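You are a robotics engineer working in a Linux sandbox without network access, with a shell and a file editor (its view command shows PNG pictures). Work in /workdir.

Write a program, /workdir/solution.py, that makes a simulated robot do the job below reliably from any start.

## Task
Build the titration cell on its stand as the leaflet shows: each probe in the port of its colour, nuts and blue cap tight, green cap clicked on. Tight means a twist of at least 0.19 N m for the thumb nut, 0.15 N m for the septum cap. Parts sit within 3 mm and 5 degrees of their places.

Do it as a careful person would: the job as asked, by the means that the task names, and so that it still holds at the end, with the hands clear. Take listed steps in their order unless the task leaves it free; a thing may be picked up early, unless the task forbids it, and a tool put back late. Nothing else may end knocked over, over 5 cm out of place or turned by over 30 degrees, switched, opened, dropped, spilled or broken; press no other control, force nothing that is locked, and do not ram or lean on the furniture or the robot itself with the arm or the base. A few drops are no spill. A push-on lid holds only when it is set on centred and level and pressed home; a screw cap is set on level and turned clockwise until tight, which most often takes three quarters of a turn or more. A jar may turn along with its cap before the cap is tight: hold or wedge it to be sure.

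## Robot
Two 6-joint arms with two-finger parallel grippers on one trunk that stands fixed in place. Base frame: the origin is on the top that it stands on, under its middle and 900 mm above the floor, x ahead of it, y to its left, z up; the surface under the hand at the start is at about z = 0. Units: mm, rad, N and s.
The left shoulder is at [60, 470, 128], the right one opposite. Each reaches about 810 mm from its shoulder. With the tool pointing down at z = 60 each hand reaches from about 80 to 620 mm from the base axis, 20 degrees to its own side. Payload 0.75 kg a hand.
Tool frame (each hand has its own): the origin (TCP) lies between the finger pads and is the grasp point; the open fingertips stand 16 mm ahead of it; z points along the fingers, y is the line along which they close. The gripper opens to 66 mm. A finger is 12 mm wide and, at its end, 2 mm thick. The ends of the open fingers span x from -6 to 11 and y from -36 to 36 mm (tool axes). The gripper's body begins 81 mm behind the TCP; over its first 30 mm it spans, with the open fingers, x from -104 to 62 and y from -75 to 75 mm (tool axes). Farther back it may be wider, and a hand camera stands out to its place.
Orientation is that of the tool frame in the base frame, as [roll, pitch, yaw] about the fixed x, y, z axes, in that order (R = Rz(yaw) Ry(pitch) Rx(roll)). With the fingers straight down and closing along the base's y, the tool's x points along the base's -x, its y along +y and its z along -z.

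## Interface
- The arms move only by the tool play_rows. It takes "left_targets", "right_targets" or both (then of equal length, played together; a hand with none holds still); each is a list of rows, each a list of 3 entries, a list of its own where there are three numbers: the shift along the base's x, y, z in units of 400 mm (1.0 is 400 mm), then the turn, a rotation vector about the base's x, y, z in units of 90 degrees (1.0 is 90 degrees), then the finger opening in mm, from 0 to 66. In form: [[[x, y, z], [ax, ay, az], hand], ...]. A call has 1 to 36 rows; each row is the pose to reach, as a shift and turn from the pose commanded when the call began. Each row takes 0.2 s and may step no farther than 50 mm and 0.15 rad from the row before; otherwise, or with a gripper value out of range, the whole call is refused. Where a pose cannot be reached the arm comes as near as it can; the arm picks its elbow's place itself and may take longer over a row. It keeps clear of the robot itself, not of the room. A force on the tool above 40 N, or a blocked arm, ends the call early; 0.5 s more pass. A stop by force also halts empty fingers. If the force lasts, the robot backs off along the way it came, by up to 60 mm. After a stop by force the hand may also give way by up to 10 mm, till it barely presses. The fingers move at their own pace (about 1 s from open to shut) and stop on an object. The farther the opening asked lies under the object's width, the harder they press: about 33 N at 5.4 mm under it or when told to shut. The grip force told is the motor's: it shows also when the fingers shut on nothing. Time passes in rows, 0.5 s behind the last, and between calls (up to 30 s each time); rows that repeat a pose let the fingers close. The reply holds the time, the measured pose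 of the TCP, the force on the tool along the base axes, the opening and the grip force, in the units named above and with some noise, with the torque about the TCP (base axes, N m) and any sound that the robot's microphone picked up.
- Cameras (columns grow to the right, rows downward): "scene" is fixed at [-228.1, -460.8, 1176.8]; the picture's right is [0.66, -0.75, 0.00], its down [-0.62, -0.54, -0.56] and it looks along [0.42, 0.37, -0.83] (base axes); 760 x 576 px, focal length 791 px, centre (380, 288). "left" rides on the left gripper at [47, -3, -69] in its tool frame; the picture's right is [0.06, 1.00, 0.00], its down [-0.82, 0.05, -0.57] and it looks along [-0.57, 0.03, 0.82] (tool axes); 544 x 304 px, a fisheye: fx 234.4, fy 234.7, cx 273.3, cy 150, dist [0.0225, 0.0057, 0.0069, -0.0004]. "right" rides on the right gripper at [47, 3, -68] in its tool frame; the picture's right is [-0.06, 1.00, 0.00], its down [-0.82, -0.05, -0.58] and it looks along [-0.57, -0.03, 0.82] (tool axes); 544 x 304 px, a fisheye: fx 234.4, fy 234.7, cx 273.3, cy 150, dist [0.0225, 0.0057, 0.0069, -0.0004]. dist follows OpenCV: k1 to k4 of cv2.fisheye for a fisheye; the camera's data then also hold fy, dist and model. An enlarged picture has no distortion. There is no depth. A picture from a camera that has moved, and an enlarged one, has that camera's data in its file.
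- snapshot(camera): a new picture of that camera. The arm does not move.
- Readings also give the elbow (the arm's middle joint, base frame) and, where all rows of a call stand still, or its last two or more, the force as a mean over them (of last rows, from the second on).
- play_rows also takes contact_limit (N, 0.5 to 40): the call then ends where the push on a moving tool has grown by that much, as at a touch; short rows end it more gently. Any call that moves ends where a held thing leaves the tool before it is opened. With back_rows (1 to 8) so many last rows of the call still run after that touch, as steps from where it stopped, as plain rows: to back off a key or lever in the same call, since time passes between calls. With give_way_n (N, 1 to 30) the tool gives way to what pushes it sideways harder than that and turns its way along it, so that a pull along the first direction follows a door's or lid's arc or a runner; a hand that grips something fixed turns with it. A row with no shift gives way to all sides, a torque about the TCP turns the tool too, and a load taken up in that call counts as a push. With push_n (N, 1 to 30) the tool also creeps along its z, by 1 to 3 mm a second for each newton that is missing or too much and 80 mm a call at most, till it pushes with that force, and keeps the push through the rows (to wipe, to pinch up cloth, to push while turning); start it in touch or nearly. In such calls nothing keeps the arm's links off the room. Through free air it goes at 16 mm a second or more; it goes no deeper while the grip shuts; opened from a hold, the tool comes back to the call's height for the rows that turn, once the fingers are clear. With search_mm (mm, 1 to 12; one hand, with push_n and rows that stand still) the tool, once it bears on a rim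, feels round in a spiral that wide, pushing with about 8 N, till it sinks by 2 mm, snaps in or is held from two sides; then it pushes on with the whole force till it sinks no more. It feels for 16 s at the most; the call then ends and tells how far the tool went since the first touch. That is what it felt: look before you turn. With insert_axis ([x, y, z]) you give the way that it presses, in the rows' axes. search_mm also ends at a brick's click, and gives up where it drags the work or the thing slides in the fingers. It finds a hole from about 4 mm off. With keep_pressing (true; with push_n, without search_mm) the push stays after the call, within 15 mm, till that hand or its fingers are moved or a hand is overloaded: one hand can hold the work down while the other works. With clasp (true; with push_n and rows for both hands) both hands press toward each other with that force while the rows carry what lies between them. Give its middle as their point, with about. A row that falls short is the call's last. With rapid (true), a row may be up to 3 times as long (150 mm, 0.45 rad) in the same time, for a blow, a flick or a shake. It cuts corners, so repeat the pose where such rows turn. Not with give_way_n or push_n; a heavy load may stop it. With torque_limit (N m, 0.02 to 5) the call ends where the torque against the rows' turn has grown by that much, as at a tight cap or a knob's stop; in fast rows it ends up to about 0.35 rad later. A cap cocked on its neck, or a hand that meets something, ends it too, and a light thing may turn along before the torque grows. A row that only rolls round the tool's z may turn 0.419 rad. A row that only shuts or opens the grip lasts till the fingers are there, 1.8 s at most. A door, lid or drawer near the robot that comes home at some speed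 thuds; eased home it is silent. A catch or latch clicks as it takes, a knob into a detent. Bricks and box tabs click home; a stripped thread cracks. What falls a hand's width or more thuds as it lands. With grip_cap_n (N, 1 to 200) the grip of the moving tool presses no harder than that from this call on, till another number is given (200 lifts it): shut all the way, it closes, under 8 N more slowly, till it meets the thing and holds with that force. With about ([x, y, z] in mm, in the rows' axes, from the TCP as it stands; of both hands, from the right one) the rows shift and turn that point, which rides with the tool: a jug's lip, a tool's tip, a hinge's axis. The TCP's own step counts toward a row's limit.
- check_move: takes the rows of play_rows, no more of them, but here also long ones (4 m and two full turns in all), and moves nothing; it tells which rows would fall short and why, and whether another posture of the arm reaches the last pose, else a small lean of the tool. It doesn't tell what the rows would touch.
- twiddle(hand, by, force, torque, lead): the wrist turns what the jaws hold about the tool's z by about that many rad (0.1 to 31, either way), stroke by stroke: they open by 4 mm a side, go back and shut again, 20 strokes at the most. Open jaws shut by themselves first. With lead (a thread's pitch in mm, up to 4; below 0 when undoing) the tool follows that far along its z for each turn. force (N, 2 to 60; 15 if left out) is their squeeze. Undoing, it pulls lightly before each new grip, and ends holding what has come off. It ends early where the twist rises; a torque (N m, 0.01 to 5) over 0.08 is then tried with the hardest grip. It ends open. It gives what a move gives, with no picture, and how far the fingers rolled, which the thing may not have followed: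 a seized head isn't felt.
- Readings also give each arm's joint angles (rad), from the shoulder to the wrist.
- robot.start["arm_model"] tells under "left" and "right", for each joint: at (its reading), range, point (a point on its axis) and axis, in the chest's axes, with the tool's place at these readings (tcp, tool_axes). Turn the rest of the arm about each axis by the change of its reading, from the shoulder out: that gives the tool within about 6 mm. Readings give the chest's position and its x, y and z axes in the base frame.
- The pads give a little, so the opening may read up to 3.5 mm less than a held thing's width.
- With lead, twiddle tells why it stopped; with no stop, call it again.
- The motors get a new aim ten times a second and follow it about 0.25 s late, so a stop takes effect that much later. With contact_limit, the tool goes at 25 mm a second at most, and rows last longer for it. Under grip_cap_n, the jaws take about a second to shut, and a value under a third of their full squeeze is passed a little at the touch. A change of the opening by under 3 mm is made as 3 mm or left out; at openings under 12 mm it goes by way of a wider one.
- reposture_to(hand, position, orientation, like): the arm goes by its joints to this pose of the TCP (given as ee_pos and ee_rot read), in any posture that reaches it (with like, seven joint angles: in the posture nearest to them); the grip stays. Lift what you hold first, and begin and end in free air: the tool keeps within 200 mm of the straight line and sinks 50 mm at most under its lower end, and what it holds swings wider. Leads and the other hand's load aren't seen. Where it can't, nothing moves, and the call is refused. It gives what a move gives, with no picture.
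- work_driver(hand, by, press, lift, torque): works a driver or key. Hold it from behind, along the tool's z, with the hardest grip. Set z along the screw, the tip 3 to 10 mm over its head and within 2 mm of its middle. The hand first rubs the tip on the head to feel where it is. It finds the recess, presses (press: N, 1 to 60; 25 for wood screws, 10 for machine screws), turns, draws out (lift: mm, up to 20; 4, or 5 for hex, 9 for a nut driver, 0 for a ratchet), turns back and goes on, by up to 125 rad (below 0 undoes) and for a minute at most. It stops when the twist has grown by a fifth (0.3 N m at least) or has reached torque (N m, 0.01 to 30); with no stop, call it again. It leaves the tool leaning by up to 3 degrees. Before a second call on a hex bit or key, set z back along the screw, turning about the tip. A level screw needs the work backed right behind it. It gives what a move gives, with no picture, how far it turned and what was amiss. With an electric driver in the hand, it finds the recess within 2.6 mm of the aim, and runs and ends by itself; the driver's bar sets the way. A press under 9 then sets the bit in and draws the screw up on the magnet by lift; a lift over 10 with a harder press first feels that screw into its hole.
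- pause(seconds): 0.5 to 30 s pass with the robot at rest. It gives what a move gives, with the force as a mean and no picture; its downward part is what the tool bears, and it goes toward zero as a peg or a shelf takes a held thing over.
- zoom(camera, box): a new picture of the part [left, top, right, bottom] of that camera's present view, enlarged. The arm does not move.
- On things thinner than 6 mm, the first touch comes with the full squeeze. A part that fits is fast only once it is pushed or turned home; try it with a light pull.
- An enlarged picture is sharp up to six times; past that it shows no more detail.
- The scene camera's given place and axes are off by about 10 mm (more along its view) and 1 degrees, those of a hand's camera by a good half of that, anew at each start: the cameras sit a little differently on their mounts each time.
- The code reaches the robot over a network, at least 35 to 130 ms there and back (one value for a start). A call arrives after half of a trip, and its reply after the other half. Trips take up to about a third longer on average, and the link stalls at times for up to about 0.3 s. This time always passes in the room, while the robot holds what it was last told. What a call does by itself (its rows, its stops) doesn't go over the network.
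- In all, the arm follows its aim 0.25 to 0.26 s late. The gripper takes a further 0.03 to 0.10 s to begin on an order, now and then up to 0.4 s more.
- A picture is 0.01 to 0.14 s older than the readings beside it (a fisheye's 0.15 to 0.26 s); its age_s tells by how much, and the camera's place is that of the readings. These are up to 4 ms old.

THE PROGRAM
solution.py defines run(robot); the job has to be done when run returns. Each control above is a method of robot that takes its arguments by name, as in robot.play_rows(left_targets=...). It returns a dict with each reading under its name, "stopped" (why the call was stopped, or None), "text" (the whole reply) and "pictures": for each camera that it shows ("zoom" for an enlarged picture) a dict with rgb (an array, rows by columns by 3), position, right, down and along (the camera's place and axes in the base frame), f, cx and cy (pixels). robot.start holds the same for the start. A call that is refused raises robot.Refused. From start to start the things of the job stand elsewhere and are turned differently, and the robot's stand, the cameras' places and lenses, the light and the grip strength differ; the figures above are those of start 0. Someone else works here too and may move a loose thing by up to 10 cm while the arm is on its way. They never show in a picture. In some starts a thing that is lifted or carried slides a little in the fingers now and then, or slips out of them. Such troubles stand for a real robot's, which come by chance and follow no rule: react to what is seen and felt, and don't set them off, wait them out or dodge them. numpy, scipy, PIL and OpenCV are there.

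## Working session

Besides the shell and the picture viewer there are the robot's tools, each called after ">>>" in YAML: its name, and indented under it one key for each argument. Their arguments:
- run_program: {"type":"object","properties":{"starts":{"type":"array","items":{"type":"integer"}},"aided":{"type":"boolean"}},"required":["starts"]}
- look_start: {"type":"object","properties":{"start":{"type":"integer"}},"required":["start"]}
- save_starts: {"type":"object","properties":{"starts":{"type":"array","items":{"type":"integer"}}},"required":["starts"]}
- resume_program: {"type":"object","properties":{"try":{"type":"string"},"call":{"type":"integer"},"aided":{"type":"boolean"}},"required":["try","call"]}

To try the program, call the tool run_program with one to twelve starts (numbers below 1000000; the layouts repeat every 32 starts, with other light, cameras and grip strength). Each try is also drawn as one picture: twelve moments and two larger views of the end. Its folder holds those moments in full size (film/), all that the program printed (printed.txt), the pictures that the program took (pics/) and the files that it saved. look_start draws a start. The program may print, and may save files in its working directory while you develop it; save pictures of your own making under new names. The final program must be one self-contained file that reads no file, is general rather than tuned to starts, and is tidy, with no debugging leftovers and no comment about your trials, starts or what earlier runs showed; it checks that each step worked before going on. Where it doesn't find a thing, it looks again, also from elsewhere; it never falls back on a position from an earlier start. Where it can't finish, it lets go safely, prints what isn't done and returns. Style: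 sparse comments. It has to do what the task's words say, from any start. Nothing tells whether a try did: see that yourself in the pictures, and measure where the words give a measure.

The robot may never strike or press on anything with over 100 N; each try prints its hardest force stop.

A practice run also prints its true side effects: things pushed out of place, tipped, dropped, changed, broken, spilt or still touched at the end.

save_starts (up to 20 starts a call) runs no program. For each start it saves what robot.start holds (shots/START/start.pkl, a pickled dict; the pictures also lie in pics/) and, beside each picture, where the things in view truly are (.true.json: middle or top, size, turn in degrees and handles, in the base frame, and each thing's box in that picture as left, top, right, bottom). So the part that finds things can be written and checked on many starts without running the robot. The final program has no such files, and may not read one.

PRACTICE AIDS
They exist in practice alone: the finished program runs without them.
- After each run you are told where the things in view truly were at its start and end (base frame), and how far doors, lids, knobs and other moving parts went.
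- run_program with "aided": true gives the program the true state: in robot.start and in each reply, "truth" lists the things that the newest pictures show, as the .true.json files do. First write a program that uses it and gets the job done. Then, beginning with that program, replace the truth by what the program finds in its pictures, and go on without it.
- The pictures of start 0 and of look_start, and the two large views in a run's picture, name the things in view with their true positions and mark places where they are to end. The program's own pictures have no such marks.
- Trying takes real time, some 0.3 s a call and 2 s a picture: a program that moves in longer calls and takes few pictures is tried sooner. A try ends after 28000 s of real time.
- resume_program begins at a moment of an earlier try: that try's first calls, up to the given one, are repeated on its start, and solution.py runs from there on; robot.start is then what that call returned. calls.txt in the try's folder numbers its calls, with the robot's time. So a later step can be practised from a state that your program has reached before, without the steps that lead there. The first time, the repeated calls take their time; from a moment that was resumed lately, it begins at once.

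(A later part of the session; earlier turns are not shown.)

>>> run_program:
  starts: [20,21,22,23,24,25,26,27,28,29,30,31]

```text
start 20: the program ran to its end; ended at 2082 s after 1117 calls; force stops 0; side effects: none; picture: runs/039_start20/film.png
truly, at the start (base frame, mm): cell stirrer stand middle [639.0, -119.0, 77.0], turned -84.0 degrees; centring ring middle [459.0, -246.0, 8.0], turned -71.0 degrees; glass titration cell middle [613.0, -282.0, 41.0], turned 92.0 degrees; stirring cross middle [490.0, -37.0, 6.0], turned -131.0 degrees; seal ring middle [699.0, -452.0, 6.0], turned 45.0 degrees; cell head middle [302.0, -422.0, 16.0], turned -134.0 degrees; rubber septum middle [412.0, 10.0, 8.0], turned -17.0 degrees; drying tube middle [430.0, 120.0, 101.0], turned 90.0 degrees; platinum electrode middle [430.0, 220.0, 67.0], turned 90.0 degrees; dosing tip middle [430.0, 170.0, 63.0], turned 90.0 degrees; drain tube middle [430.0, 70.0, 63.0], turned 90.0 degrees; thumb nut middle [601.0, 325.0, 9.0], turned 57.0 degrees; thumb nut middle [479.0, -141.0, 9.0], turned 14.0 degrees; thumb nut middle [604.0, 130.0, 13.0], turned -76.0 degrees; septum cap middle [364.0, 156.0, 11.0], turned 133.0 degrees; vent cap middle [503.0, 157.0, 14.0], turned -29.0 degrees
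truly, at the end (base frame, mm): cell stirrer stand middle [445.0, -240.0, 77.0], turned -119.0 degrees; centring ring middle [446.0, -240.0, 46.0], turned -87.0 degrees; glass titration cell middle [447.0, -239.0, 79.0], turned 31.0 degrees; stirring cross middle [446.0, -239.0, 48.0], turned -90.0 degrees; seal ring middle [446.0, -240.0, 119.0], turned 73.0 degrees; cell head middle [456.0, -246.0, 141.0], turned -120.0 degrees; rubber septum middle [445.0, -240.0, 157.0], turned 0.0 degrees; drying tube middle [474.0, -232.0, 166.0], turned 61.0 degrees; platinum electrode middle [453.0, -269.0, 132.0], turned 75.0 degrees; dosing tip middle [437.0, -211.0, 128.0], turned -2.0 degrees; drain tube middle [416.0, -248.0, 128.0], turned 78.0 degrees; thumb nut middle [389.0, -274.0, 147.0], turned 165.0 degrees; thumb nut middle [503.0, -272.0, 148.0], turned -21.0 degrees; thumb nut middle [445.0, -174.0, 148.0], turned -108.0 degrees; septum cap middle [445.0, -240.0, 156.0], turned -117.0 degrees; vent cap middle [473.0, -232.0, 207.0], turned -15.0 degrees
The cell is built.

start 21: the program ran to its end; ended at 1750 s after 941 calls; force stops 0; side effects: none; picture: runs/039_start21/film.png
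truly, at the start (base frame, mm): cell stirrer stand middle [443.0, -107.0, 77.0], turned 175.0 degrees; centring ring middle [461.0, -299.0, 8.0], turned 77.0 degrees; glass titration cell middle [693.0, -264.0, 41.0], turned -129.0 degrees; stirring cross middle [377.0, 32.0, 6.0], turned 103.0 degrees; seal ring middle [618.0, -441.0, 6.0], turned -109.0 degrees; cell head middle [365.0, -458.0, 16.0], turned -29.0 degrees; rubber septum middle [589.0, -238.0, 7.0], turned -128.0 degrees; drying tube middle [430.0, 120.0, 101.0], turned 90.0 degrees; platinum electrode middle [430.0, 220.0, 67.0], turned 90.0 degrees; dosing tip middle [430.0, 170.0, 63.0], turned 90.0 degrees; drain tube middle [430.0, 70.0, 63.0], turned 90.0 degrees; thumb nut middle [705.0, 221.0, 9.0], turned 78.0 degrees; thumb nut middle [360.0, 284.0, 9.0], turned 172.0 degrees; thumb nut middle [704.0, 322.0, 9.0], turned 116.0 degrees; septum cap middle [594.0, 75.0, 15.0], turned 43.0 degrees; vent cap middle [367.0, 157.0, 10.0], turned -57.0 degrees
truly, at the end (base frame, mm): cell stirrer stand middle [397.0, -218.0, 77.0], turned 159.0 degrees; centring ring middle [397.0, -218.0, 46.0], turned 129.0 degrees; glass titration cell middle [397.0, -218.0, 79.0], turned -110.0 degrees; stirring cross middle [395.0, -218.0, 48.0], turned 8.0 degrees; seal ring middle [397.0, -219.0, 119.0], turned -53.0 degrees; cell head middle [392.0, -230.0, 141.0], turned 159.0 degrees; drying tube middle [408.0, -246.0, 166.0], turned 71.0 degrees; platinum electrode middle [369.0, -230.0, 132.0], turned 69.0 degrees; dosing tip middle [423.0, -207.0, 128.0], turned 63.0 degrees; drain tube middle [384.0, -192.0, 128.0], turned 164.0 degrees; thumb nut middle [462.0, -209.0, 148.0], turned 89.0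 degrees; thumb nut middle [373.0, -280.0, 148.0], turned 167.0 degrees; thumb nut middle [356.0, -167.0, 147.0], turned -66.0 degrees; septum cap middle [396.0, -219.0, 156.0], turned -47.0 degrees; vent cap middle [408.0, -246.0, 207.0], turned -137.0 degrees
The cell is built.

start 22: the program ran to its end; ended at 1566 s after 904 calls; force stops 0; side effects: none; picture: runs/039_start22/film.png
truly, at the start (base frame, mm): cell stirrer stand middle [519.0, -97.0, 77.0], turned 90.0 degrees; centring ring middle [389.0, -249.0, 8.0], turned -127.0 degrees; glass titration cell middle [691.0, -260.0, 41.0], turned -65.0 degrees; stirring cross middle [351.0, -50.0, 6.0], turned 103.0 degrees; seal ring middle [711.0, -406.0, 6.0], turned 152.0 degrees; cell head middle [448.0, -520.0, 16.0], turned -106.0 degrees; rubber septum middle [465.0, 317.0, 7.0], turned -178.0 degrees; drying tube middle [430.0, 120.0, 101.0], turned 90.0 degrees; platinum electrode middle [430.0, 220.0, 67.0], turned 90.0 degrees; dosing tip middle [430.0, 170.0, 63.0], turned 90.0 degrees; drain tube middle [430.0, 70.0, 63.0], turned 90.0 degrees; thumb nut middle [373.0, -138.0, 9.0], turned -36.0 degrees; thumb nut middle [314.0, 190.0, 9.0], turned 107.0 degrees; thumb nut middle [352.0, 26.0, 9.0], turned -176.0 degrees; septum cap middle [656.0, 169.0, 11.0], turned -175.0 degrees; vent cap middle [363.0, 98.0, 10.0], turned 89.0 degrees
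truly, at the end (base frame, mm): cell stirrer stand middle [451.0, -302.0, 77.0], turned 39.0 degrees; centring ring middle [452.0, -303.0, 46.0], turned -96.0 degrees; glass titration cell middle [453.0, -302.0, 79.0], turned -50.0 degrees; stirring cross middle [452.0, -301.0, 48.0], turned 8.0 degrees; seal ring middle [453.0, -303.0, 119.0], turned 176.0 degrees; cell head middle [443.0, -293.0, 141.0], turned 39.0 degrees; rubber septum middle [450.0, -302.0, 157.0], turned 117.0 degrees; drying tube middle [421.0, -299.0, 166.0], turned 54.0 degrees; platinum electrode middle [453.0, -273.0, 132.0], turned -42.0 degrees; dosing tip middle [447.0, -333.0, 128.0], turned 86.0 degrees; drain tube middle [480.0, -306.0, 128.0], turned 57.0 degrees; thumb nut middle [409.0, -251.0, 148.0], turned -7.0 degrees; thumb nut middle [516.0, -292.0, 147.0], turned -33.0 degrees; thumb nut middle [427.0, -364.0, 148.0], turned 114.0 degrees; septum cap middle [450.0, -303.0, 156.0], turned 103.0 degrees; vent cap middle [421.0, -299.0, 207.0], turned 120.0 degrees
The cell is built.

start 23: the program ran to its end; ended at 1401 s after 778 calls; force stops 0; side effects: none; picture: runs/039_start23/film.png
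truly, at the start (base frame, mm): cell stirrer stand middle [242.0, 163.0, 77.0], turned 97.0 degrees; centring ring middle [444.0, 283.0, 8.0], turned 66.0 degrees; glass titration cell middle [253.0, 347.0, 41.0], turned -69.0 degrees; stirring cross middle [309.0, 3.0, 10.0], turned -47.0 degrees; seal ring middle [289.0, 527.0, 6.0], turned -136.0 degrees; cell head middle [474.0, 509.0, 16.0], turned -80.0 degrees; rubber septum middle [393.0, 181.0, 7.0], turned -127.0 degrees; drying tube middle [420.0, -70.0, 101.0], turned -90.0 degrees; platinum electrode middle [420.0, -170.0, 67.0], turned -90.0 degrees; dosing tip middle [420.0, -120.0, 63.0], turned -90.0 degrees; drain tube middle [420.0, -20.0, 63.0], turned -90.0 degrees; thumb nut middle [391.0, 88.0, 9.0], turned -29.0 degrees; thumb nut middle [496.0, -30.0, 9.0], turned 179.0 degrees; thumb nut middle [581.0, -130.0, 9.0], turned -158.0 degrees; septum cap middle [218.0, -260.0, 11.0], turned 4.0 degrees; vent cap middle [123.0, -122.0, 10.0], turned -27.0 degrees
truly, at the end (base frame, mm): cell stirrer stand middle [241.0, 165.0, 77.0], turned 98.0 degrees; centring ring middle [242.0, 164.0, 46.0], turned -33.0 degrees; glass titration cell middle [242.0, 164.0, 79.0], turned -113.0 degrees; stirring cross middle [242.0, 163.0, 48.0], turned -53.0 degrees; seal ring middle [242.0, 164.0, 119.0], turned -170.0 degrees; cell head middle [229.0, 164.0, 141.0], turned 98.0 degrees; rubber septum middle [241.0, 166.0, 157.0], turned -148.0 degrees; drying tube middle [223.0, 142.0, 166.0], turned -95.0 degrees; platinum electrode middle [217.0, 184.0, 132.0], turned -81.0 degrees; dosing tip middle [265.0, 148.0, 128.0], turned -37.0 degrees; drain tube middle [259.0, 190.0, 128.0], turned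 -144.0 degrees; thumb nut middle [176.0, 156.0, 148.0], turned 7.0 degrees; thumb nut middle [282.0, 113.0, 148.0], turned -113.0 degrees; thumb nut middle [266.0, 227.0, 147.0], turned 132.0 degrees; septum cap middle [241.0, 166.0, 156.0], turned 152.0 degrees; vent cap middle [223.0, 142.0, 207.0], turned 58.0 degrees
The cell is built.

start 24: the program ran to its end; ended at 1371 s after 778 calls; force stops 0; side effects: none; picture: runs/039_start24/film.png
truly, at the start (base frame, mm): cell stirrer stand middle [317.0, 150.0, 77.0], turned -90.0 degrees; centring ring middle [369.0, 318.0, 8.0], turned 34.0 degrees; glass titration cell middle [216.0, 343.0, 41.0], turned 49.0 degrees; stirring cross middle [242.0, -95.0, 10.0], turned 0.0 degrees; seal ring middle [220.0, 478.0, 6.0], turned -89.0 degrees; cell head middle [385.0, 594.0, 16.0], turned -45.0 degrees; rubber septum middle [457.0, 197.0, 7.0], turned -35.0 degrees; drying tube middle [398.0, -94.0, 101.0], turned -98.0 degrees; platinum electrode middle [384.0, -193.0, 67.0], turned -98.0 degrees; dosing tip middle [391.0, -144.0, 63.0], turned -98.0 degrees; drain tube middle [406.0, -45.0, 63.0], turned -98.0 degrees; thumb nut middle [478.0, -228.0, 9.0], turned -11.0 degrees; thumb nut middle [476.0, 42.0, 9.0], turned -132.0 degrees; thumb nut middle [504.0, -104.0, 9.0], turned 165.0 degrees; septum cap middle [371.0, -292.0, 11.0], turned -138.0 degrees; vent cap middle [306.0, -34.0, 14.0], turned -96.0 degrees
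truly, at the end (base frame, mm): cell stirrer stand middle [316.0, 150.0, 77.0], turned -89.0 degrees; centring ring middle [317.0, 150.0, 46.0], turned 7.0 degrees; glass titration cell middle [318.0, 149.0, 79.0], turned 30.0 degrees; stirring cross middle [318.0, 149.0, 48.0], turned 91.0 degrees; seal ring middle [318.0, 149.0, 119.0], turned -140.0 degrees; cell head middle [328.0, 151.0, 141.0], turned -89.0 degrees; rubber septum middle [316.0, 150.0, 157.0], turned -64.0 degrees; drying tube middle [337.0, 172.0, 166.0], turned -89.0 degrees; platinum electrode middle [337.0, 129.0, 132.0], turned -146.0 degrees; dosing tip middle [294.0, 172.0, 128.0], turned -75.0 degrees; drain tube middle [295.0, 129.0, 128.0], turned -29.0 degrees; thumb nut middle [284.0, 93.0, 147.0], turned -149.0 degrees; thumb nut middle [382.0, 151.0, 148.0], turned -57.0 degrees; thumb nut middle [283.0, 207.0, 148.0], turned -97.0 degrees; septum cap middle [316.0, 150.0, 156.0], turned 86.0 degrees; vent cap middle [337.0, 172.0, 207.0], turned -80.0 degrees
The cell is built.

start 25: the program ran to its end; ended at 1732 s after 954 calls; force stops 0; side effects: none; picture: runs/039_start25/film.png
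truly, at the start (base frame, mm): cell stirrer stand middle [688.0, -159.0, 77.0], turned -165.0 degrees; centring ring middle [471.0, -175.0, 8.0], turned 127.0 degrees; glass titration cell middle [548.0, -359.0, 41.0], turned 19.0 degrees; stirring cross middle [588.0, 232.0, 9.0], turned -78.0 degrees; seal ring middle [729.0, -421.0, 6.0], turned 179.0 degrees; cell head middle [384.0, -430.0, 16.0], turned -102.0 degrees; rubber septum middle [416.0, 75.0, 7.0], turned -180.0 degrees; drying tube middle [480.0, 70.0, 101.0], turned 90.0 degrees; platinum electrode middle [480.0, 170.0, 67.0], turned 90.0 degrees; dosing tip middle [480.0, 120.0, 63.0], turned 90.0 degrees; drain tube middle [480.0, 20.0, 63.0], turned 90.0 degrees; thumb nut middle [422.0, 131.0, 9.0], turned 146.0 degrees; thumb nut middle [414.0, -27.0, 9.0], turned 99.0 degrees; thumb nut middle [705.0, 290.0, 9.0], turned -3.0 degrees; septum cap middle [589.0, 30.0, 15.0], turned 89.0 degrees; vent cap middle [382.0, 241.0, 10.0], turned 102.0 degrees
truly, at the end (base frame, mm): cell stirrer stand middle [470.0, -285.0, 77.0], turned -122.0 degrees; centring ring middle [470.0, -285.0, 46.0], turned 107.0 degrees; glass titration cell middle [471.0, -286.0, 79.0], turned 38.0 degrees; stirring cross middle [472.0, -286.0, 48.0], turned 146.0 degrees; seal ring middle [471.0, -285.0, 119.0], turned 179.0 degrees; cell head middle [480.0, -292.0, 141.0], turned -122.0 degrees; rubber septum middle [470.0, -286.0, 157.0], turned -151.0 degrees; drying tube middle [499.0, -279.0, 166.0], turned 73.0 degrees; platinum electrode middle [476.0, -315.0, 132.0], turned 90.0 degrees; dosing tip middle [463.0, -256.0, 128.0], turned 9.0 degrees; drain tube middle [440.0, -293.0, 128.0], turned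 88.0 degrees; thumb nut middle [473.0, -219.0, 148.0], turned 87.0 degrees; thumb nut middle [526.0, -321.0, 148.0], turned 97.0 degrees; thumb nut middle [412.0, -316.0, 147.0], turned 152.0 degrees; septum cap middle [470.0, -286.0, 156.0], turned 29.0 degrees; vent cap middle [499.0, -279.0, 207.0], turned 55.0 degrees
The cell is built.

start 26: the program ran to its end; ended at 1362 s after 802 calls; force stops 0; side effects: none; picture: runs/039_start26/film.png
truly, at the start (base frame, mm): cell stirrer stand middle [242.0, 82.0, 77.0], turned -89.0 degrees; centring ring middle [425.0, 91.0, 8.0], turned 149.0 degrees; glass titration cell middle [293.0, 263.0, 41.0], turned -128.0 degrees; stirring cross middle [302.0, -76.0, 10.0], turned 55.0 degrees; seal ring middle [136.0, 305.0, 6.0], turned 76.0 degrees; cell head middle [494.0, 416.0, 16.0], turned -177.0 degrees; rubber septum middle [282.0, -255.0, 11.0], turned -144.0 degrees; drying tube middle [357.0, -162.0, 101.0], turned -95.0 degrees; platinum electrode middle [347.0, -261.0, 67.0], turned -95.0 degrees; dosing tip middle [352.0, -212.0, 63.0], turned -95.0 degrees; drain tube middle [362.0, -112.0, 63.0], turned -95.0 degrees; thumb nut middle [259.0, -370.0, 9.0], turned -160.0 degrees; thumb nut middle [384.0, -369.0, 9.0], turned 31.0 degrees; thumb nut middle [449.0, -165.0, 9.0], turned -147.0 degrees; septum cap middle [441.0, -383.0, 11.0], turned 39.0 degrees; vent cap middle [284.0, -183.0, 14.0], turned -92.0 degrees
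truly, at the end (base frame, mm): cell stirrer stand middle [277.0, 73.0, 77.0], turned -49.0 degrees; centring ring middle [277.0, 72.0, 46.0], turned 170.0 degrees; glass titration cell middle [277.0, 72.0, 79.0], turned -110.0 degrees; stirring cross middle [278.0, 71.0, 48.0], turned 132.0 degrees; cell head middle [286.0, 81.0, 141.0], turned -49.0 degrees; rubber septum middle [276.0, 73.0, 157.0], turned -98.0 degrees; drying tube middle [279.0, 103.0, 166.0], turned -63.0 degrees; platinum electrode middle [306.0, 70.0, 132.0], turned -17.0 degrees; dosing tip middle [246.0, 75.0, 129.0], turned -69.0 degrees; drain tube middle [274.0, 43.0, 129.0], turned -76.0 degrees; thumb nut middle [215.0, 95.0, 148.0], turned 41.0 degrees; thumb nut middle [289.0, 8.0, 148.0], turned 52.0 degrees; thumb nut middle [327.0, 116.0, 147.0], turned -145.0 degrees; septum cap middle [277.0, 73.0, 157.0], turned 71.0 degrees; vent cap middle [280.0, 104.0, 207.0], turned 40.0 degrees
The cell is built.

start 27: the program ran to its end; ended at 1692 s after 847 calls; force stops 0; side effects: none; picture: runs/039_start27/film.png
truly, at the start (base frame, mm): cell stirrer stand middle [386.0, -60.0, 77.0], turned -177.0 degrees; centring ring middle [432.0, 132.0, 8.0], turned 162.0 degrees; glass titration cell middle [141.0, 44.0, 41.0], turned -167.0 degrees; stirring cross middle [95.0, -206.0, 6.0], turned 5.0 degrees; seal ring middle [161.0, 273.0, 6.0], turned 128.0 degrees; cell head middle [544.0, 298.0, 16.0], turned -62.0 degrees; rubber septum middle [333.0, -335.0, 11.0], turned 180.0 degrees; drying tube middle [420.0, -270.0, 101.0], turned -90.0 degrees; platinum electrode middle [420.0, -370.0, 67.0], turned -90.0 degrees; dosing tip middle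 [420.0, -320.0, 63.0], turned -90.0 degrees; drain tube middle [420.0, -220.0, 63.0], turned -90.0 degrees; thumb nut middle [208.0, -190.0, 12.0], turned -90.0 degrees; thumb nut middle [221.0, -319.0, 10.0], turned -78.0 degrees; thumb nut middle [548.0, -403.0, 9.0], turned 118.0 degrees; septum cap middle [490.0, -236.0, 11.0], turned -117.0 degrees; vent cap middle [501.0, -348.0, 10.0], turned 44.0 degrees
truly, at the end (base frame, mm): cell stirrer stand middle [255.0, 9.0, 77.0], turned 180.0 degrees; centring ring middle [256.0, 10.0, 46.0], turned 175.0 degrees; glass titration cell middle [256.0, 10.0, 79.0], turned -100.0 degrees; stirring cross middle [256.0, 10.0, 48.0], turned 121.0 degrees; seal ring middle [256.0, 10.0, 119.0], turned 137.0 degrees; cell head middle [255.0, -3.0, 141.0], turned 180.0 degrees; rubber septum middle [333.0, -335.0, 11.0], turned 180.0 degrees; drying tube middle [420.0, -270.0, 101.0], turned -90.0 degrees; platinum electrode middle [420.0, -370.0, 67.0], turned -90.0 degrees; dosing tip middle [420.0, -320.0, 63.0], turned -90.0 degrees; drain tube middle [420.0, -220.0, 63.0], turned -90.0 degrees; thumb nut middle [208.0, -190.0, 12.0], turned -90.0 degrees; thumb nut middle [255.0, -57.0, 148.0], turned 28.0 degrees; thumb nut middle [312.0, 42.0, 148.0], turned -8.0 degrees; septum cap middle [490.0, -236.0, 11.0], turned -117.0 degrees; vent cap middle [501.0, -348.0, 10.0], turned 44.0 degrees
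Stopped: the nut cannot be found
Not done: nut, nut, nut, septum, blue cap, drain tube, dosing tip, electrode, drying tube, green cap

start 28: the program ran to its end; ended at 1461 s after 781 calls; force stops 0; side effects: none; picture: runs/039_start28/film.png
truly, at the start (base frame, mm): cell stirrer stand middle [327.0, 153.0, 77.0], turned -12.0 degrees; centring ring middle [331.0, 353.0, 8.0], turned -22.0 degrees; glass titration cell middle [127.0, 282.0, 41.0], turned -68.0 degrees; stirring cross middle [212.0, -134.0, 8.0], turned 75.0 degrees; seal ring middle [327.0, 568.0, 6.0], turned 165.0 degrees; cell head middle [519.0, 513.0, 16.0], turned 173.0 degrees; rubber septum middle [493.0, 20.0, 7.0], turned -48.0 degrees; drying tube middle [420.0, -70.0, 101.0], turned -90.0 degrees; platinum electrode middle [420.0, -170.0, 67.0], turned -90.0 degrees; dosing tip middle [420.0, -120.0, 63.0], turned -90.0 degrees; drain tube middle [420.0, -20.0, 63.0], turned -90.0 degrees; thumb nut middle [192.0, -268.0, 9.0], turned -10.0 degrees; thumb nut middle [134.0, 142.0, 9.0], turned 115.0 degrees; thumb nut middle [382.0, -5.0, 13.0], turned 104.0 degrees; septum cap middle [373.0, -302.0, 11.0], turned -114.0 degrees; vent cap middle [549.0, -226.0, 10.0], turned 2.0 degrees
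truly, at the end (base frame, mm): cell stirrer stand middle [327.0, 153.0, 77.0], turned -12.0 degrees; centring ring middle [327.0, 153.0, 46.0], turned -114.0 degrees; glass titration cell middle [328.0, 153.0, 79.0], turned -59.0 degrees; stirring cross middle [328.0, 153.0, 48.0], turned 136.0 degrees; seal ring middle [327.0, 153.0, 119.0], turned 123.0 degrees; cell head middle [329.0, 165.0, 141.0], turned -12.0 degrees; rubber septum middle [327.0, 154.0, 157.0], turned -16.0 degrees; drying tube middle [310.0, 178.0, 166.0], turned -72.0 degrees; platinum electrode middle [352.0, 170.0, 132.0], turned -150.0 degrees; dosing tip middle [301.0, 137.0, 128.0], turned 38.0 degrees; drain tube middle [343.0, 128.0, 128.0], turned -87.0 degrees; thumb nut middle [376.0, 109.0, 147.0], turned 20.0 degrees; thumb nut middle [341.0, 218.0, 148.0], turned -133.0 degrees; thumb nut middle [264.0, 133.0, 148.0], turned 131.0 degrees; septum cap middle [327.0, 153.0, 156.0], turned 125.0 degrees; vent cap middle [310.0, 178.0, 207.0], turned 155.0 degrees
The cell is built.

start 29: the program ran to its end; ended at 1624 s after 923 calls; force stops 0; side effects: none; picture: runs/039_start29/film.png
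truly, at the start (base frame, mm): cell stirrer stand middle [278.0, 149.0, 77.0], turned -95.0 degrees; centring ring middle [455.0, 214.0, 8.0], turned -21.0 degrees; glass titration cell middle [240.0, 357.0, 41.0], turned 175.0 degrees; stirring cross middle [419.0, -253.0, 6.0], turned 125.0 degrees; seal ring middle [236.0, 562.0, 6.0], turned 86.0 degrees; cell head middle [535.0, 411.0, 16.0], turned -124.0 degrees; rubber septum middle [380.0, -146.0, 11.0], turned 40.0 degrees; drying tube middle [431.0, -56.0, 101.0], turned -89.0 degrees; platinum electrode middle [433.0, -156.0, 67.0], turned -89.0 degrees; dosing tip middle [432.0, -106.0, 63.0], turned -89.0 degrees; drain tube middle [431.0, -6.0, 63.0], turned -89.0 degrees; thumb nut middle [144.0, 79.0, 9.0], turned 32.0 degrees; thumb nut middle [120.0, -143.0, 9.0], turned -40.0 degrees; septum cap middle [297.0, -1.0, 15.0], turned 178.0 degrees; vent cap middle [461.0, 111.0, 10.0], turned -112.0 degrees; probe holder middle [352.0, -82.0, 37.0], turned -89.0 degrees
truly, at the end (base frame, mm): cell stirrer stand middle [279.0, 151.0, 77.0], turned -94.0 degrees; centring ring middle [279.0, 150.0, 46.0], turned -24.0 degrees; glass titration cell middle [280.0, 150.0, 79.0], turned 142.0 degrees; stirring cross middle [281.0, 150.0, 48.0], turned 147.0 degrees; seal ring middle [280.0, 150.0, 119.0], turned 15.0 degrees; cell head middle [291.0, 150.0, 141.0], turned -94.0 degrees; rubber septum middle [279.0, 151.0, 157.0], turned 19.0 degrees; drying tube middle [301.0, 171.0, 166.0], turned -79.0 degrees; platinum electrode middle [299.0, 128.0, 132.0], turned 58.0 degrees; dosing tip middle [259.0, 174.0, 128.0], turned -91.0 degrees; drain tube middle [256.0, 131.0, 128.0], turned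 -50.0 degrees; thumb nut middle [345.0, 147.0, 148.0], turned 171.0 degrees; thumb nut middle [250.0, 210.0, 148.0], turned 103.0 degrees; thumb nut middle [242.0, 96.0, 147.0], turned -149.0 degrees; septum cap middle [279.0, 151.0, 156.0], turned 147.0 degrees; vent cap middle [301.0, 171.0, 207.0], turned -115.0 degrees
The cell is built.

start 30: the program ran to its end; ended at 1370 s after 755 calls; force stops 0; side effects: none; picture: runs/039_start30/film.png
truly, at the start (base frame, mm): cell stirrer stand middle [325.0, 54.0, 77.0], turned -84.0 degrees; centring ring middle [411.0, 212.0, 8.0], turned -6.0 degrees; glass titration cell middle [109.0, 171.0, 41.0], turned -54.0 degrees; stirring cross middle [182.0, -270.0, 6.0], turned 137.0 degrees; seal ring middle [191.0, 360.0, 6.0], turned -2.0 degrees; cell head middle [588.0, 350.0, 16.0], turned 82.0 degrees; rubber septum middle [232.0, -93.0, 11.0], turned 111.0 degrees; drying tube middle [420.0, -170.0, 101.0], turned -90.0 degrees; platinum electrode middle [420.0, -270.0, 67.0], turned -90.0 degrees; dosing tip middle [420.0, -220.0, 63.0], turned -90.0 degrees; drain tube middle [420.0, -120.0, 63.0], turned -90.0 degrees; thumb nut middle [363.0, -375.0, 9.0], turned 24.0 degrees; thumb nut middle [289.0, 193.0, 9.0], turned -75.0 degrees; thumb nut middle [157.0, -60.0, 9.0], turned 100.0 degrees; septum cap middle [469.0, -10.0, 11.0], turned -3.0 degrees; vent cap middle [451.0, 115.0, 10.0], turned -40.0 degrees
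truly, at the end (base frame, mm): cell stirrer stand middle [283.0, 87.0, 77.0], turned -72.0 degrees; centring ring middle [283.0, 87.0, 46.0], turned -19.0 degrees; glass titration cell middle [283.0, 88.0, 79.0], turned -14.0 degrees; stirring cross middle [283.0, 87.0, 48.0], turned -102.0 degrees; seal ring middle [283.0, 88.0, 119.0], turned 14.0 degrees; cell head middle [295.0, 91.0, 141.0], turned -72.0 degrees; rubber septum middle [283.0, 87.0, 157.0], turned 130.0 degrees; drying tube middle [296.0, 114.0, 166.0], turned -73.0 degrees; platinum electrode middle [310.0, 74.0, 132.0], turned -40.0 degrees; dosing tip middle [256.0, 101.0, 128.0], turned -74.0 degrees; drain tube middle [269.0, 61.0, 128.0], turned -73.0 degrees; thumb nut middle [269.0, 23.0, 147.0], turned -64.0 degrees; thumb nut middle [346.0, 108.0, 148.0], turned -19.0 degrees; thumb nut middle [234.0, 132.0, 148.0], turned -142.0 degrees; septum cap middle [283.0, 87.0, 156.0], turned -29.0 degrees; vent cap middle [296.0, 114.0, 207.0], turned -53.0 degrees
The cell is built.

start 31: the program ran to its end; ended at 1335 s after 746 calls; force stops 0; side effects: none; picture: runs/039_start31/film.png
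truly, at the start (base frame, mm): cell stirrer stand middle [204.0, 87.0, 77.0], turned -180.0 degrees; centring ring middle [412.0, 229.0, 8.0], turned 5.0 degrees; glass titration cell middle [277.0, 257.0, 41.0], turned 34.0 degrees; stirring cross middle [105.0, 278.0, 6.0], turned -120.0 degrees; seal ring middle [226.0, 481.0, 6.0], turned 139.0 degrees; cell head middle [484.0, 519.0, 16.0], turned -79.0 degrees; rubber septum middle [414.0, 25.0, 7.0], turned -93.0 degrees; drying tube middle [370.0, -120.0, 101.0], turned -90.0 degrees; platinum electrode middle [370.0, -220.0, 67.0], turned -90.0 degrees; dosing tip middle [370.0, -170.0, 63.0], turned -90.0 degrees; drain tube middle [370.0, -70.0, 63.0], turned -90.0 degrees; thumb nut middle [349.0, 17.0, 9.0], turned -175.0 degrees; thumb nut middle [445.0, -204.0, 9.0], turned 166.0 degrees; thumb nut middle [109.0, -41.0, 9.0], turned 144.0 degrees; septum cap middle [435.0, 144.0, 11.0], turned 27.0 degrees; vent cap middle [404.0, 72.0, 10.0], turned 99.0 degrees
truly, at the end (base frame, mm): cell stirrer stand middle [239.0, 100.0, 77.0], turned 176.0 degrees; centring ring middle [239.0, 99.0, 46.0], turned -5.0 degrees; glass titration cell middle [239.0, 98.0, 79.0], turned 39.0 degrees; stirring cross middle [238.0, 99.0, 48.0], turned -95.0 degrees; seal ring middle [239.0, 99.0, 119.0], turned 102.0 degrees; cell head middle [238.0, 89.0, 141.0], turned 175.0 degrees; rubber septum middle [239.0, 101.0, 157.0], turned -114.0 degrees; drying tube middle [259.0, 78.0, 166.0], turned -64.0 degrees; platinum electrode middle [216.0, 81.0, 132.0], turned -49.0 degrees; dosing tip middle [262.0, 120.0, 128.0], turned -81.0 degrees; drain tube middle [220.0, 124.0, 128.0], turned -95.0 degrees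; thumb nut middle [234.0, 35.0, 148.0], turned -123.0 degrees; thumb nut middle [184.0, 138.0, 147.0], turned -19.0 degrees; thumb nut middle [298.0, 129.0, 148.0], turned 76.0 degrees; septum cap middle [239.0, 101.0, 156.0], turned -5.0 degrees; vent cap middle [258.0, 78.0, 207.0], turned 95.0 degrees
The cell is built.
```

View /workdir/runs/039_start27/film.png

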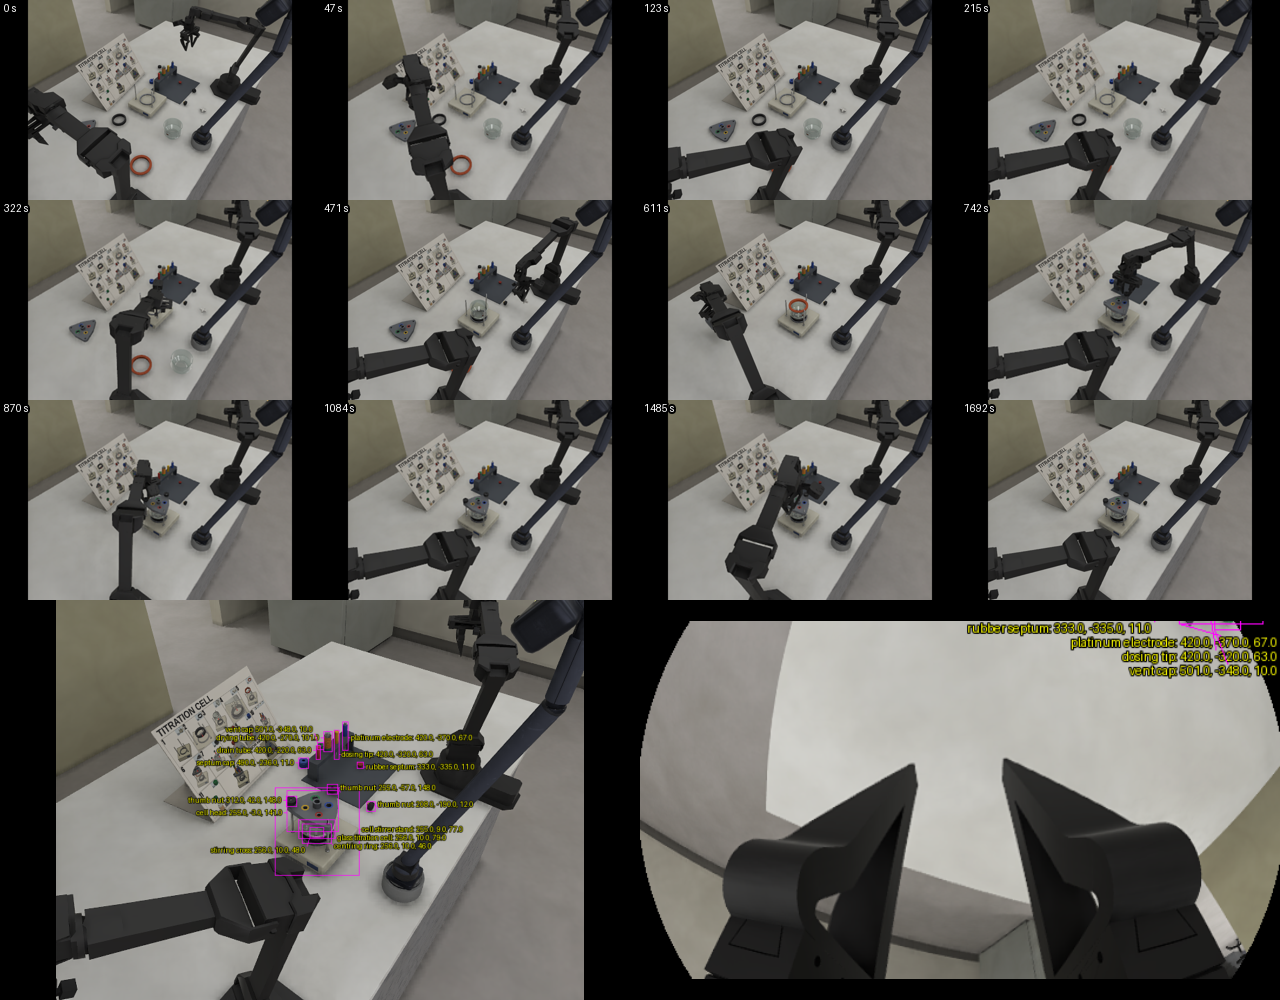

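```bash
cd /workdir; ls runs/039_start27 runs/039_start27/film; ls runs/039_start27/pics | wc -l; ls runs/039_start27/pics | head -60; cat src/35_world.py
```

```text
runs/039_start27:
calls.txt
film
film.png
pics
printed.txt
solution.py

runs/039_start27/film:
00_0s.png
01_47s.png
02_123s.png
03_215s.png
04_322s.png
05_471s.png
06_611s.png
07_742s.png
08_870s.png
09_1084s.png
10_1485s.png
11_1692s.png
706
000_left.json
000_left.png
000_right.json
000_right.png
000_scene.json
000_scene.png
007_scene.json
007_scene.png
008_zoom.json
008_zoom.png
010_zoom.json
010_zoom.png
011_zoom.json
011_zoom.png
013_zoom.json
013_zoom.png
016_zoom.json
016_zoom.png
019_zoom.json
019_zoom.png
022_zoom.json
022_zoom.png
025_zoom.json
025_zoom.png
028_zoom.json
028_zoom.png
031_zoom.json
031_zoom.png
038_zoom.json
038_zoom.png
040_zoom.json
040_zoom.png
044_zoom.json
044_zoom.png
047_zoom.json
047_zoom.png
049_zoom.json
049_zoom.png
052_zoom.json
052_zoom.png
056_scene.json
056_scene.png
057_zoom.json
057_zoom.png
060_zoom.json
060_zoom.png
064_zoom.json
064_zoom.png
068_zoom.json
068_zoom.png
070_zoom.json
070_zoom.png
074_zoom.json
074_zoom.png
075_zoom.json
075_zoom.png
076_zoom.json
076_zoom.png
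077_zoom.json
077_zoom.png
class Limb:
    """An arm's true pose: its readings, the offsets and sag of its joints, and what these leave over."""
    DOUBT = np.r_[np.array([1.3, 1.3, 1.3, 2, 2, 2]) * DEG, 0, .002, .004, .01, .01, 0]
    SLOP = spread(.25, .25, 1.2, 1.2)

    def __init__(self, belief, side):
        self.side, self.errors, self.width = side, np.zeros(12), 66.0
        belief.enrol(self, 12)
        belief.blend(self.index, np.zeros((12, Belief.SIZE)), self.DOUBT)
        self.read(np.zeros(6))
        self.tool = Frame(belief, self, sigma=self.SLOP)
        self.mount = Frame(belief, self.tool)
        self.last_look = None

    def read(self, q):
        self.q, self.load = q, gravity_load(chain(self.side, q))
        self.nudge(0)

    def nudge(self, change):
        self.errors = self.errors + change
        self.angles = self.q + self.errors[:6] + self.errors[6:] * self.load
        self.frames = chain(self.side, self.angles)
        self.T = self.frames[-1]

    def jacobian(self):
        J, twists = GROUND.jacobian(), joint_twists(self.frames)
        J[:, self.index] = np.hstack([twists, twists * self.load])
        return J

    def as_read(self, angles):
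        return angles - self.errors[:6] - self.errors[6:] * gravity_load(chain(self.side, angles))

    def allows(self, angles, spare=SPARE):
        if angles is None:
            return False
        q = (angles - self.errors[:6]) * (SIDES[self.side], 1, 1, 1, 1, 1)
        return (q > LOWEST + spare).all() and (q < HIGHEST - spare).all()

    def age(self):
        """What a picture told of the leftover error fades as the arm moves away."""
        if self.last_look is not None:
            moved = pose_miss(self.last_look, self.T)
            keep = np.exp(-(norm(moved[3:]) + 200 * norm(moved[:3]) + 1) / 600)
            self.tool.local = exp(log(self.tool.local) * keep)
            self.tool.loosen(self.SLOP * np.sqrt(1 - keep ** 2), keep)
        self.last_look = self.T

    def bodies(self):
        return [(UPPER_ARM, self.frames[1]), (FOREARM, self.frames[2]), (HAND, self.tool.T)]


class Thing(Frame):
    def __init__(self, belief, kind):
        super().__init__(belief)
        self.kind, self.shape = kind, SHAPES[kind]
        self.known, self.snapped, self.credit = False, False, 0
        self.origin, self.haunts = None, {}
        self.votes = np.zeros(TELLTALES[kind][0]) if kind in TELLTALES else np.array([np.inf, 0])

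    @property
    def certainty(self):
        """How much more speaks for its believed turn than for one that looks alike."""
        return self.votes[0] - self.votes[1:].max()

    @property
    def fitted(self):
        return isinstance(self.parent, Thing) and self.parent.kind != "rack"

    @property
    def held(self):
        return self.parent is not GROUND and not isinstance(self.parent, Thing)

    @property
    def middle(self):
        return carry(self.T, self.shape.middle)

    @property
    def base(self):
        """The lowest of the things that carry it."""
        return self.parent.base if isinstance(self.parent, Thing) else self

    def unsettle(self):
        """Allows for its having been nudged."""
        lift = .02 if self.parent is GROUND else 1
        self.loosen(spread(4 * lift, 5 * (self.shape.turn > 0), 5, 2.5 * lift))


LEAFLET_LEAN = 30 * DEG
LEAFLET = Shape([Solid([(x, y, z) for x in (-213, 213)
                        for y, z in ((-4, 0), (150, 267), (157, 265), (195, 0))])])
# How dark the leaflet is printed, in squares of 17 mm.
LEAFLET_PRINT = np.array([list(row) for row in (
    "244544444443311111111110 233444344443322111221111 211243124422244113431232 "
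    "111212343224413334314511 135423675225423555324521 256523444335424656424521 "
    "333323234423334455433321 322242114521254224642211 237411231212322253213411 "
    "136411452125732397225511 135311452356654676424521 322231221344455556522311 "
    "321251011521112234542111 113111015940011126874101 115210015851001017984000 "
    "013211025651000017774000 114431112321111123333111 ").split()], np.float32)
TABLE = np.array([(x, y, 0.0) for x in range(60, 900, 160) for y in range(-640, 641, 160)])

# Round stand-ins by which the large things are found before their turn is known.
BLOBS = {kind: Shape([drum(radius, 0, height, .1, colour)]) for kind, radius, height, colour in
         (("stand", 92, 30, BEIGE), ("rack", 130, 4, GREY), ("head", 60, 14, GREY))}
BLOBS["glass"] = glass_shape(GREEN * 7)
LOADED_RACK = Shape(SHAPES["rack"].solids, [SHAPES[kind].edges + np.outer(np.eye(6)[0], slot)
                                            for kind, slot in SLOTS.items()], 2 * np.pi)
# The rack's flat mat hides nothing.
OCCLUDERS = SHAPES | {"rack": Shape(SHAPES["rack"].solids[1:])}
# How much of its outline a thing has to show to be found.
NEEDED = dict.fromkeys(SHAPES, .72) | {"stand": .55, "rack": .62, "head": .65, "glass": .48}
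COVERS = {"centring ring": "glass", "glass": "seal ring", "cross": "seal ring", "septum": "blue cap"}


class World:
    """Where everything is, as far as the pictures have shown."""

    def __init__(self):
        self.belief = Belief()
        self.limbs = {side: Limb(self.belief, side) for side in SIDES}
        self.scene, self.camera = Frame(self.belief), Frame(self.belief)
        self.things = [Thing(self.belief, kind) for kind in SHAPES for _ in range(3 if kind == "nut" else 1)]
        self.leaflet, self.leaflet_score = None, 0.0
        self.balance, self.picture, self.source = {}, None, None

    def __getitem__(self, kind):
        return next(thing for thing in self.things if thing.kind == kind)

    def group(self, thing):
        return [other for other in self.things if other is thing or other.rides_on(thing)]

    def declare(self, thing, known):
        for member in self.group(thing):
            member.known, member.credit = known, 1

    def marker(self, thing):
        """What a thing is best known by: the stand hides under its head."""
        return self["head"] if self["head"].fitted and thing is self["stand"] else thing

    def fixtures(self):
        out = [(MAST, np.eye(4))] + [(FOOT, pose(shoulder(side) * (1, 1, 0))) for side in SIDES]
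        return out + ([] if self.leaflet is None else [(LEAFLET, self.leaflet)])

    def take_in(self, source, data):
        """Makes a picture the present one."""
        first = source not in self.balance
        if first:
            self.balance[source] = balance_of(data["rgb"])
        self.picture, self.source = Picture(data, self.balance[source]), source
        stated = self.picture.stated
        if source == "scene":
            if first:
                self.scene.reset(GROUND, stated, np.r_[np.full(3, .7 * DEG), 8, 8, 13])
            self.camera.reset(self.scene, np.eye(4), np.r_[np.full(3, 1e-4), .1, .1, .5])
            return
        limb = self.limbs[source]
        if first:
            limb.stated_mount = inv(chain(source, limb.q)[-1]) @ stated
            limb.mount.reset(limb.tool, limb.stated_mount, np.r_[np.full(3, .4 * DEG), 4.5, 4, 7.5])
        limb.read(follow(source, limb.q, stated @ inv(limb.stated_mount)))
        limb.age()
        self.camera.reset(limb.mount, np.eye(4), np.r_[np.full(3, 3e-4), .05, .05, .05])

    def blockers(self, thing):
        out = [(shape, T, 8) for shape, T in self.fixtures()]
        for side, limb in self.limbs.items():
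            own = side == self.source
            out += [(shape, T, 8) for shape, T in limb.bodies()[:1 if own else 3]]
            out.append((finger_shapes(round(limb.width)), limb.tool.T, .5 if own else 3))
        out += [(OCCLUDERS[other.kind], other.T, -.5 if other.parent is thing or thing.parent is other else 1)
                for other in self.things if other.known and other is not thing
                and (thing.kind, other.kind) != ("cross", "glass")]
        back = inv(self.camera.T)
        return [(shape, back @ T, grow) for shape, T, grow in out]

    def match(self, frame, shape, blockers, doubt=0.0):
        T, J = self.belief.relate(self.camera, frame)
        return Match(self.picture, shape, T, J @ self.belief.P @ J.T + np.diag(np.ones(6) * doubt ** 2), blockers)

    def accept(self, frame, match):
        T, J = self.belief.relate(self.camera, frame)
        offset = log(inv(T) @ match.guess)
        floor = .08 + .25 * T[2, 3] / match.picture.f
        blur = np.linalg.inv(np.eye(6) + match.info * spread(.15, .1, floor, floor) ** 2)
        pull = (match.info + match.prior) @ match.twist + match.info @ offset
        self.belief.correct(J, blur @ match.info, blur @ pull)

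    def see_fingers(self):
        limb = self.limbs[self.source]
        match = self.match(limb.tool, fingertips(limb.width), [])
        if match.score > .78 and match.surprise < 30:
            self.accept(limb.tool, match)
        return match

    def track(self, thing):
        """Looks for a known thing where it is believed to be; a loose one that is missing there loses credit."""
        match = self.match(thing, self.looks(thing), self.blockers(thing))
        vague = np.sqrt(np.diag(match.spread)[3:].sum()) > 15
        needed = NEEDED[thing.kind] - (0 if thing.kind == "glass" else .08 if vague or match.shape.reverse > 0 else .17)
        match.seen = match.score > needed and match.surprise < 30 and match.shown > (.4 if vague else .15)
        match.missed = not match.seen and match.shown > .4
        if match.seen:
            self.accept(thing, match)
            thing.credit = np.clip(thing.credit + (match.shown > .4), 0, 3)
            self.vote(thing)
        elif match.shown > .7 and match.score < needed - .1 and thing.parent is GROUND and len(self.group(thing)) == 1:
            thing.credit -= 1
        return match

    def vote(self, thing):
        """Weighs the turns in which a thing looks alike, and turns it round if another has more for it."""
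        if thing.certainty > 3 or thing.held:
            return
        count, marks = TELLTALES[thing.kind]
        turns = [rot(EZ * 2 * np.pi * k / count) for k in range(count)]
        T, blockers = inv(self.camera.T) @ thing.T, self.blockers(thing)
        doubt = np.diag(spread(.2, 1.5, 2, 1) ** 2)
        matches = [Match(self.picture, marks, T @ turn, doubt, blockers) for turn in turns]
        thing.votes += [(match.score - .3) * match.shown for match in matches]
        best = thing.votes.argmax()
        if best:
            thing.base.reset(GROUND, thing.base.T @ turns[best], spread(.15, 3, 6, .2))
            thing.votes = np.roll(thing.votes, -best)

    def track_all(self):
        """Tracks the things that show most clearly first."""
        known = [thing for thing in self.things if thing.known and self.looks(thing)]
        return {thing: self.track(thing) for thing in sorted(
            known, key=lambda t: (t.kind in ("stand", "glass", "cross"), -t.shape.radius))}

    def looks(self, thing):
        """The shape by which a thing is tracked in the present picture, or None where it shows too poorly."""
        near, cover = self.source != "scene", COVERS.get(thing.kind)
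        if cover and thing.fitted and self[cover].fitted:
            return None
        if thing.fitted and thing.kind in PROBE_TOPS:
            return PROBE_TOPS[thing.kind]
        if thing.kind not in ("glass", "cross") or thing.parent is GROUND and not near:
            return thing.shape
        if not near or thing.held:
            return None
        if thing.kind == "glass":
            return GLASS_FLOOR if thing.fitted and self["cross"].parent is not GROUND else GLASS_RIM
        return CROSS_TOP if thing.fitted else CROSS_NEAR

    def ground_at(self, thing, place):
        """Height at which a thing rests at a place, and the doubt of its pose there."""
        rack, size = self["rack"], thing.shape.width / 2
        if rack.known and thing is not rack:
            outside = (abs(carry(inv(rack.T), place)[:2]) - (125, 110)).max()
            if outside < -size - 10:
                return 4.0, spread(.3, 0, 0, .3)
            if outside < size + 10:
                return 2.0, spread(min(8, 110 / size), 0, 0, 2)
        return 0.0, spread(.15, 0, 0, .2)

    def scan(self, shape, cells, reach, step):
        """Poses on the table, within reach of the cells, at which the picture looks most like the shape."""
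        picture, back, found = self.picture, inv(self.camera.T), []
        side = np.arange(-reach, reach + step / 2, step)
        shifts = np.stack(np.meshgrid(side, side, [0]), -1).reshape(-1, 3)
        for cell in cells:
            middle = cell + EZ * shape.middle[2]
            slides = picture.pixel(carry(back, middle + shifts))
            if not (picture.inside(slides).any() and 60 < carry(back, middle)[2] < picture.f * shape.radius / 6):
                continue
            slides = (slides - picture.pixel(carry(back, middle))).astype(np.float32)
            for yaw in np.arange(0, shape.turn + 1e-3, 2 * step / shape.radius):
                T = back @ pose(cell, EZ * yaw)
                points, normals, colours = shape.outline(inv(T)[:3, 3], 24 + int(shape.radius / 4))
                uv, normals, scale = picture.project(T, points, normals)
                uv = uv.astype(np.float32)[:, None] + slides
                score = picture.support(uv, normals, colours, max(1, .6 * step * np.median(scale)))
                score = score.mean(0).reshape(len(side), -1)
                peaks = np.flatnonzero((score == cv2.dilate(score, np.ones((7, 7)))) & (score > .2))
                found += [(score.flat[i], cell + shifts[i], yaw) for i in peaks]
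        return [entry[1:] for entry in sorted(found, key=lambda entry: -entry[0])[:200]]

    def is_free(self, thing, place):
        """Whether the thing could stand there without being inside another."""
        height = 1.5 if thing.shape.width > 70 else 8
        points = place + np.vstack([circle(.3 * thing.shape.width, height, n=6), height * EZ])
        others = [(t.shape, t.T) for t in self.things if t.known and t is not thing] + self.fixtures()
        return not any(norm(carry(T, shape.middle) - place) < shape.radius + thing.shape.radius
                       and shape.distance(carry(inv(T), points)).min() < 0 for shape, T in others)

    def discover(self, thing, cells=TABLE):
        """Searches the present picture for a thing whose place is not known."""
        marker = self.marker(thing)
        offset = inv(thing.T) @ marker.T
        shape = LOADED_RACK if thing.kind == "rack" else marker.shape
        blockers, back = self.blockers(thing), inv(self.camera.T)
        step, reach = np.clip(shape.radius / 6, 2.8, 7.5), 80
        probes = shape.surface(8)[thin(len(shape.surface(8)), 30)]

        def best(found, count):
            return list(islice(((place, yaw) for place, yaw in found if self.is_free(marker, place) and in_view(
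                self.picture, back @ pose(place, EZ * yaw), probes, blockers).mean() > .4), count))

        blob = BLOBS.get(marker.kind)
        found = self.scan(blob or shape, cells + EZ * offset[2, 3], reach, blob.radius / 5 if blob else step)
        if blob and shape.turn:
            found = self.scan(shape, [place for place, _ in best(found, 3)], blob.radius / 2.5, step)
        matches = []
        for place, yaw in best(found, 6):
            height, doubt = self.ground_at(thing, place)
            T = pose(place + EZ * height, EZ * yaw)
            ray = inv(back @ T)[:3, 3] * .02
            wide = np.diag((doubt + spread(1, 5 * (shape.turn > 0), step * .7, 1)) ** 2)
            wide[3:, 3:] += np.outer(ray, ray)
            match = Match(self.picture, shape, back @ T, wide, blockers)
            likely = match.score and match.surprise < 40 and norm(match.twist[:2]) < 20 * DEG
            if likely and (thing.kind not in ("nut", "centring ring") or match.is_black()):
                matches.append((match.score * min(1, match.shown + (.5 if blob else .3)), match, T, doubt))
        score, match, T, doubt = max(matches, key=lambda entry: entry[0], default=(0,) * 4)
        if score < NEEDED[marker.kind]:
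            return False
        thing.reset(GROUND, T @ inv(offset), doubt + spread(0, 15 * (shape.turn > 0), 80, 0))
        self.accept(marker, match)
        if thing.kind == "rack":
            for kind, slot in SLOTS.items():
                if self[kind].parent is GROUND:
                    self[kind].reset(thing, pose(slot), spread(1, 0, 1, .3))
                    self[kind].haunts[thing] = pose(slot)
        self.declare(thing, True)
        if marker.kind in TELLTALES:
            marker.votes[:] = 0
            self.vote(marker)
        return True

    def discover_all(self, credit=0):
        """Searches for the leaflet, and for the things that are unknown or have less than that credit."""
        self.find_leaflet()
        for thing in self.things:
            if thing.parent is GROUND and thing.kind not in SLOTS and not (thing.known and thing.credit >= credit):
                self.discover(thing)

    def is_surveyed(self):
        return self.leaflet is not None and all(t.known and t.credit > 1 and t.certainty > .4 for t in self.things)

    def recover(self, thing, guesses, doubt):
        """Searches the present picture for a missing thing in some likely poses, each given with its parent."""
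        def suppose(guess):
            thing.reset(*guess, doubt)
            return self.match(thing, self.looks(thing) or thing.shape, self.blockers(thing))

        last = thing.parent, thing.local
        found = [(match.score - match.surprise / 300, guess) for guess in guesses for match in [suppose(guess)]
                 if match.score > NEEDED[thing.kind] - .08 and match.shown > .3 and match.surprise < 30]
        if found:
            self.accept(thing, suppose(max(found, key=lambda entry: entry[0])[1]))
            self.declare(thing, True)
        else:
            thing.reset(*last, doubt)
        return bool(found)

    def find_leaflet(self):
        """Slides the leaflet's print over planes that lean as it does. Later pictures count for more."""
        picture, back = self.picture, inv(self.camera.T)
        self.leaflet_score = max(self.leaflet_score - .01, .53)
        rows, columns = LEAFLET_PRINT.shape
        across, up = np.meshgrid(np.arange(-700, 700, 8.67), (rows - np.arange(rows)) * 17.46)
        for yaw, depth in product(np.radians([a + b for a in (-90, 90) for b in range(-24, 25, 3)]),
                                  range(-900, 900, 8)):
            T = rot(EZ * yaw) @ pose(EY * depth)
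            if not 150 < T[0, 3] < 900 or inv(back @ T)[:3, 3] @ (0, -np.cos(LEAFLET_LEAN), .5) < 100:
                continue
            points = np.stack([across, up * np.sin(LEAFLET_LEAN), up * np.cos(LEAFLET_LEAN)], -1)
            uv = picture.pixel(carry(back @ T, points))
            dark = -picture.sample(uv, int(np.clip(np.log2(12 * picture.f / norm((back @ T)[:3, 3])), 0, 4))).sum(-1)
            dark = np.maximum(dark - np.percentile(dark, 30), 0) ** .5
            for half in (0, 1):
                score = cv2.matchTemplate(dark[:, half::2].copy(), LEAFLET_PRINT ** .5, cv2.TM_CCOEFF_NORMED)[0]
                if score.max() > self.leaflet_score:
                    middle = across[0, half::2][score.argmax():][:columns].mean()
                    self.leaflet, self.leaflet_score = T @ pose(EX * middle), score.max()
```

>>> save_starts:
  starts: [27,59,91]

```text
shots/27: start.pkl, pics/000_scene.true.json, pics/000_right.true.json, pics/000_left.true.json
shots/59: start.pkl, pics/000_scene.true.json, pics/000_right.true.json, pics/000_left.true.json
shots/91: start.pkl, pics/000_scene.true.json, pics/000_right.true.json, pics/000_left.true.json
```

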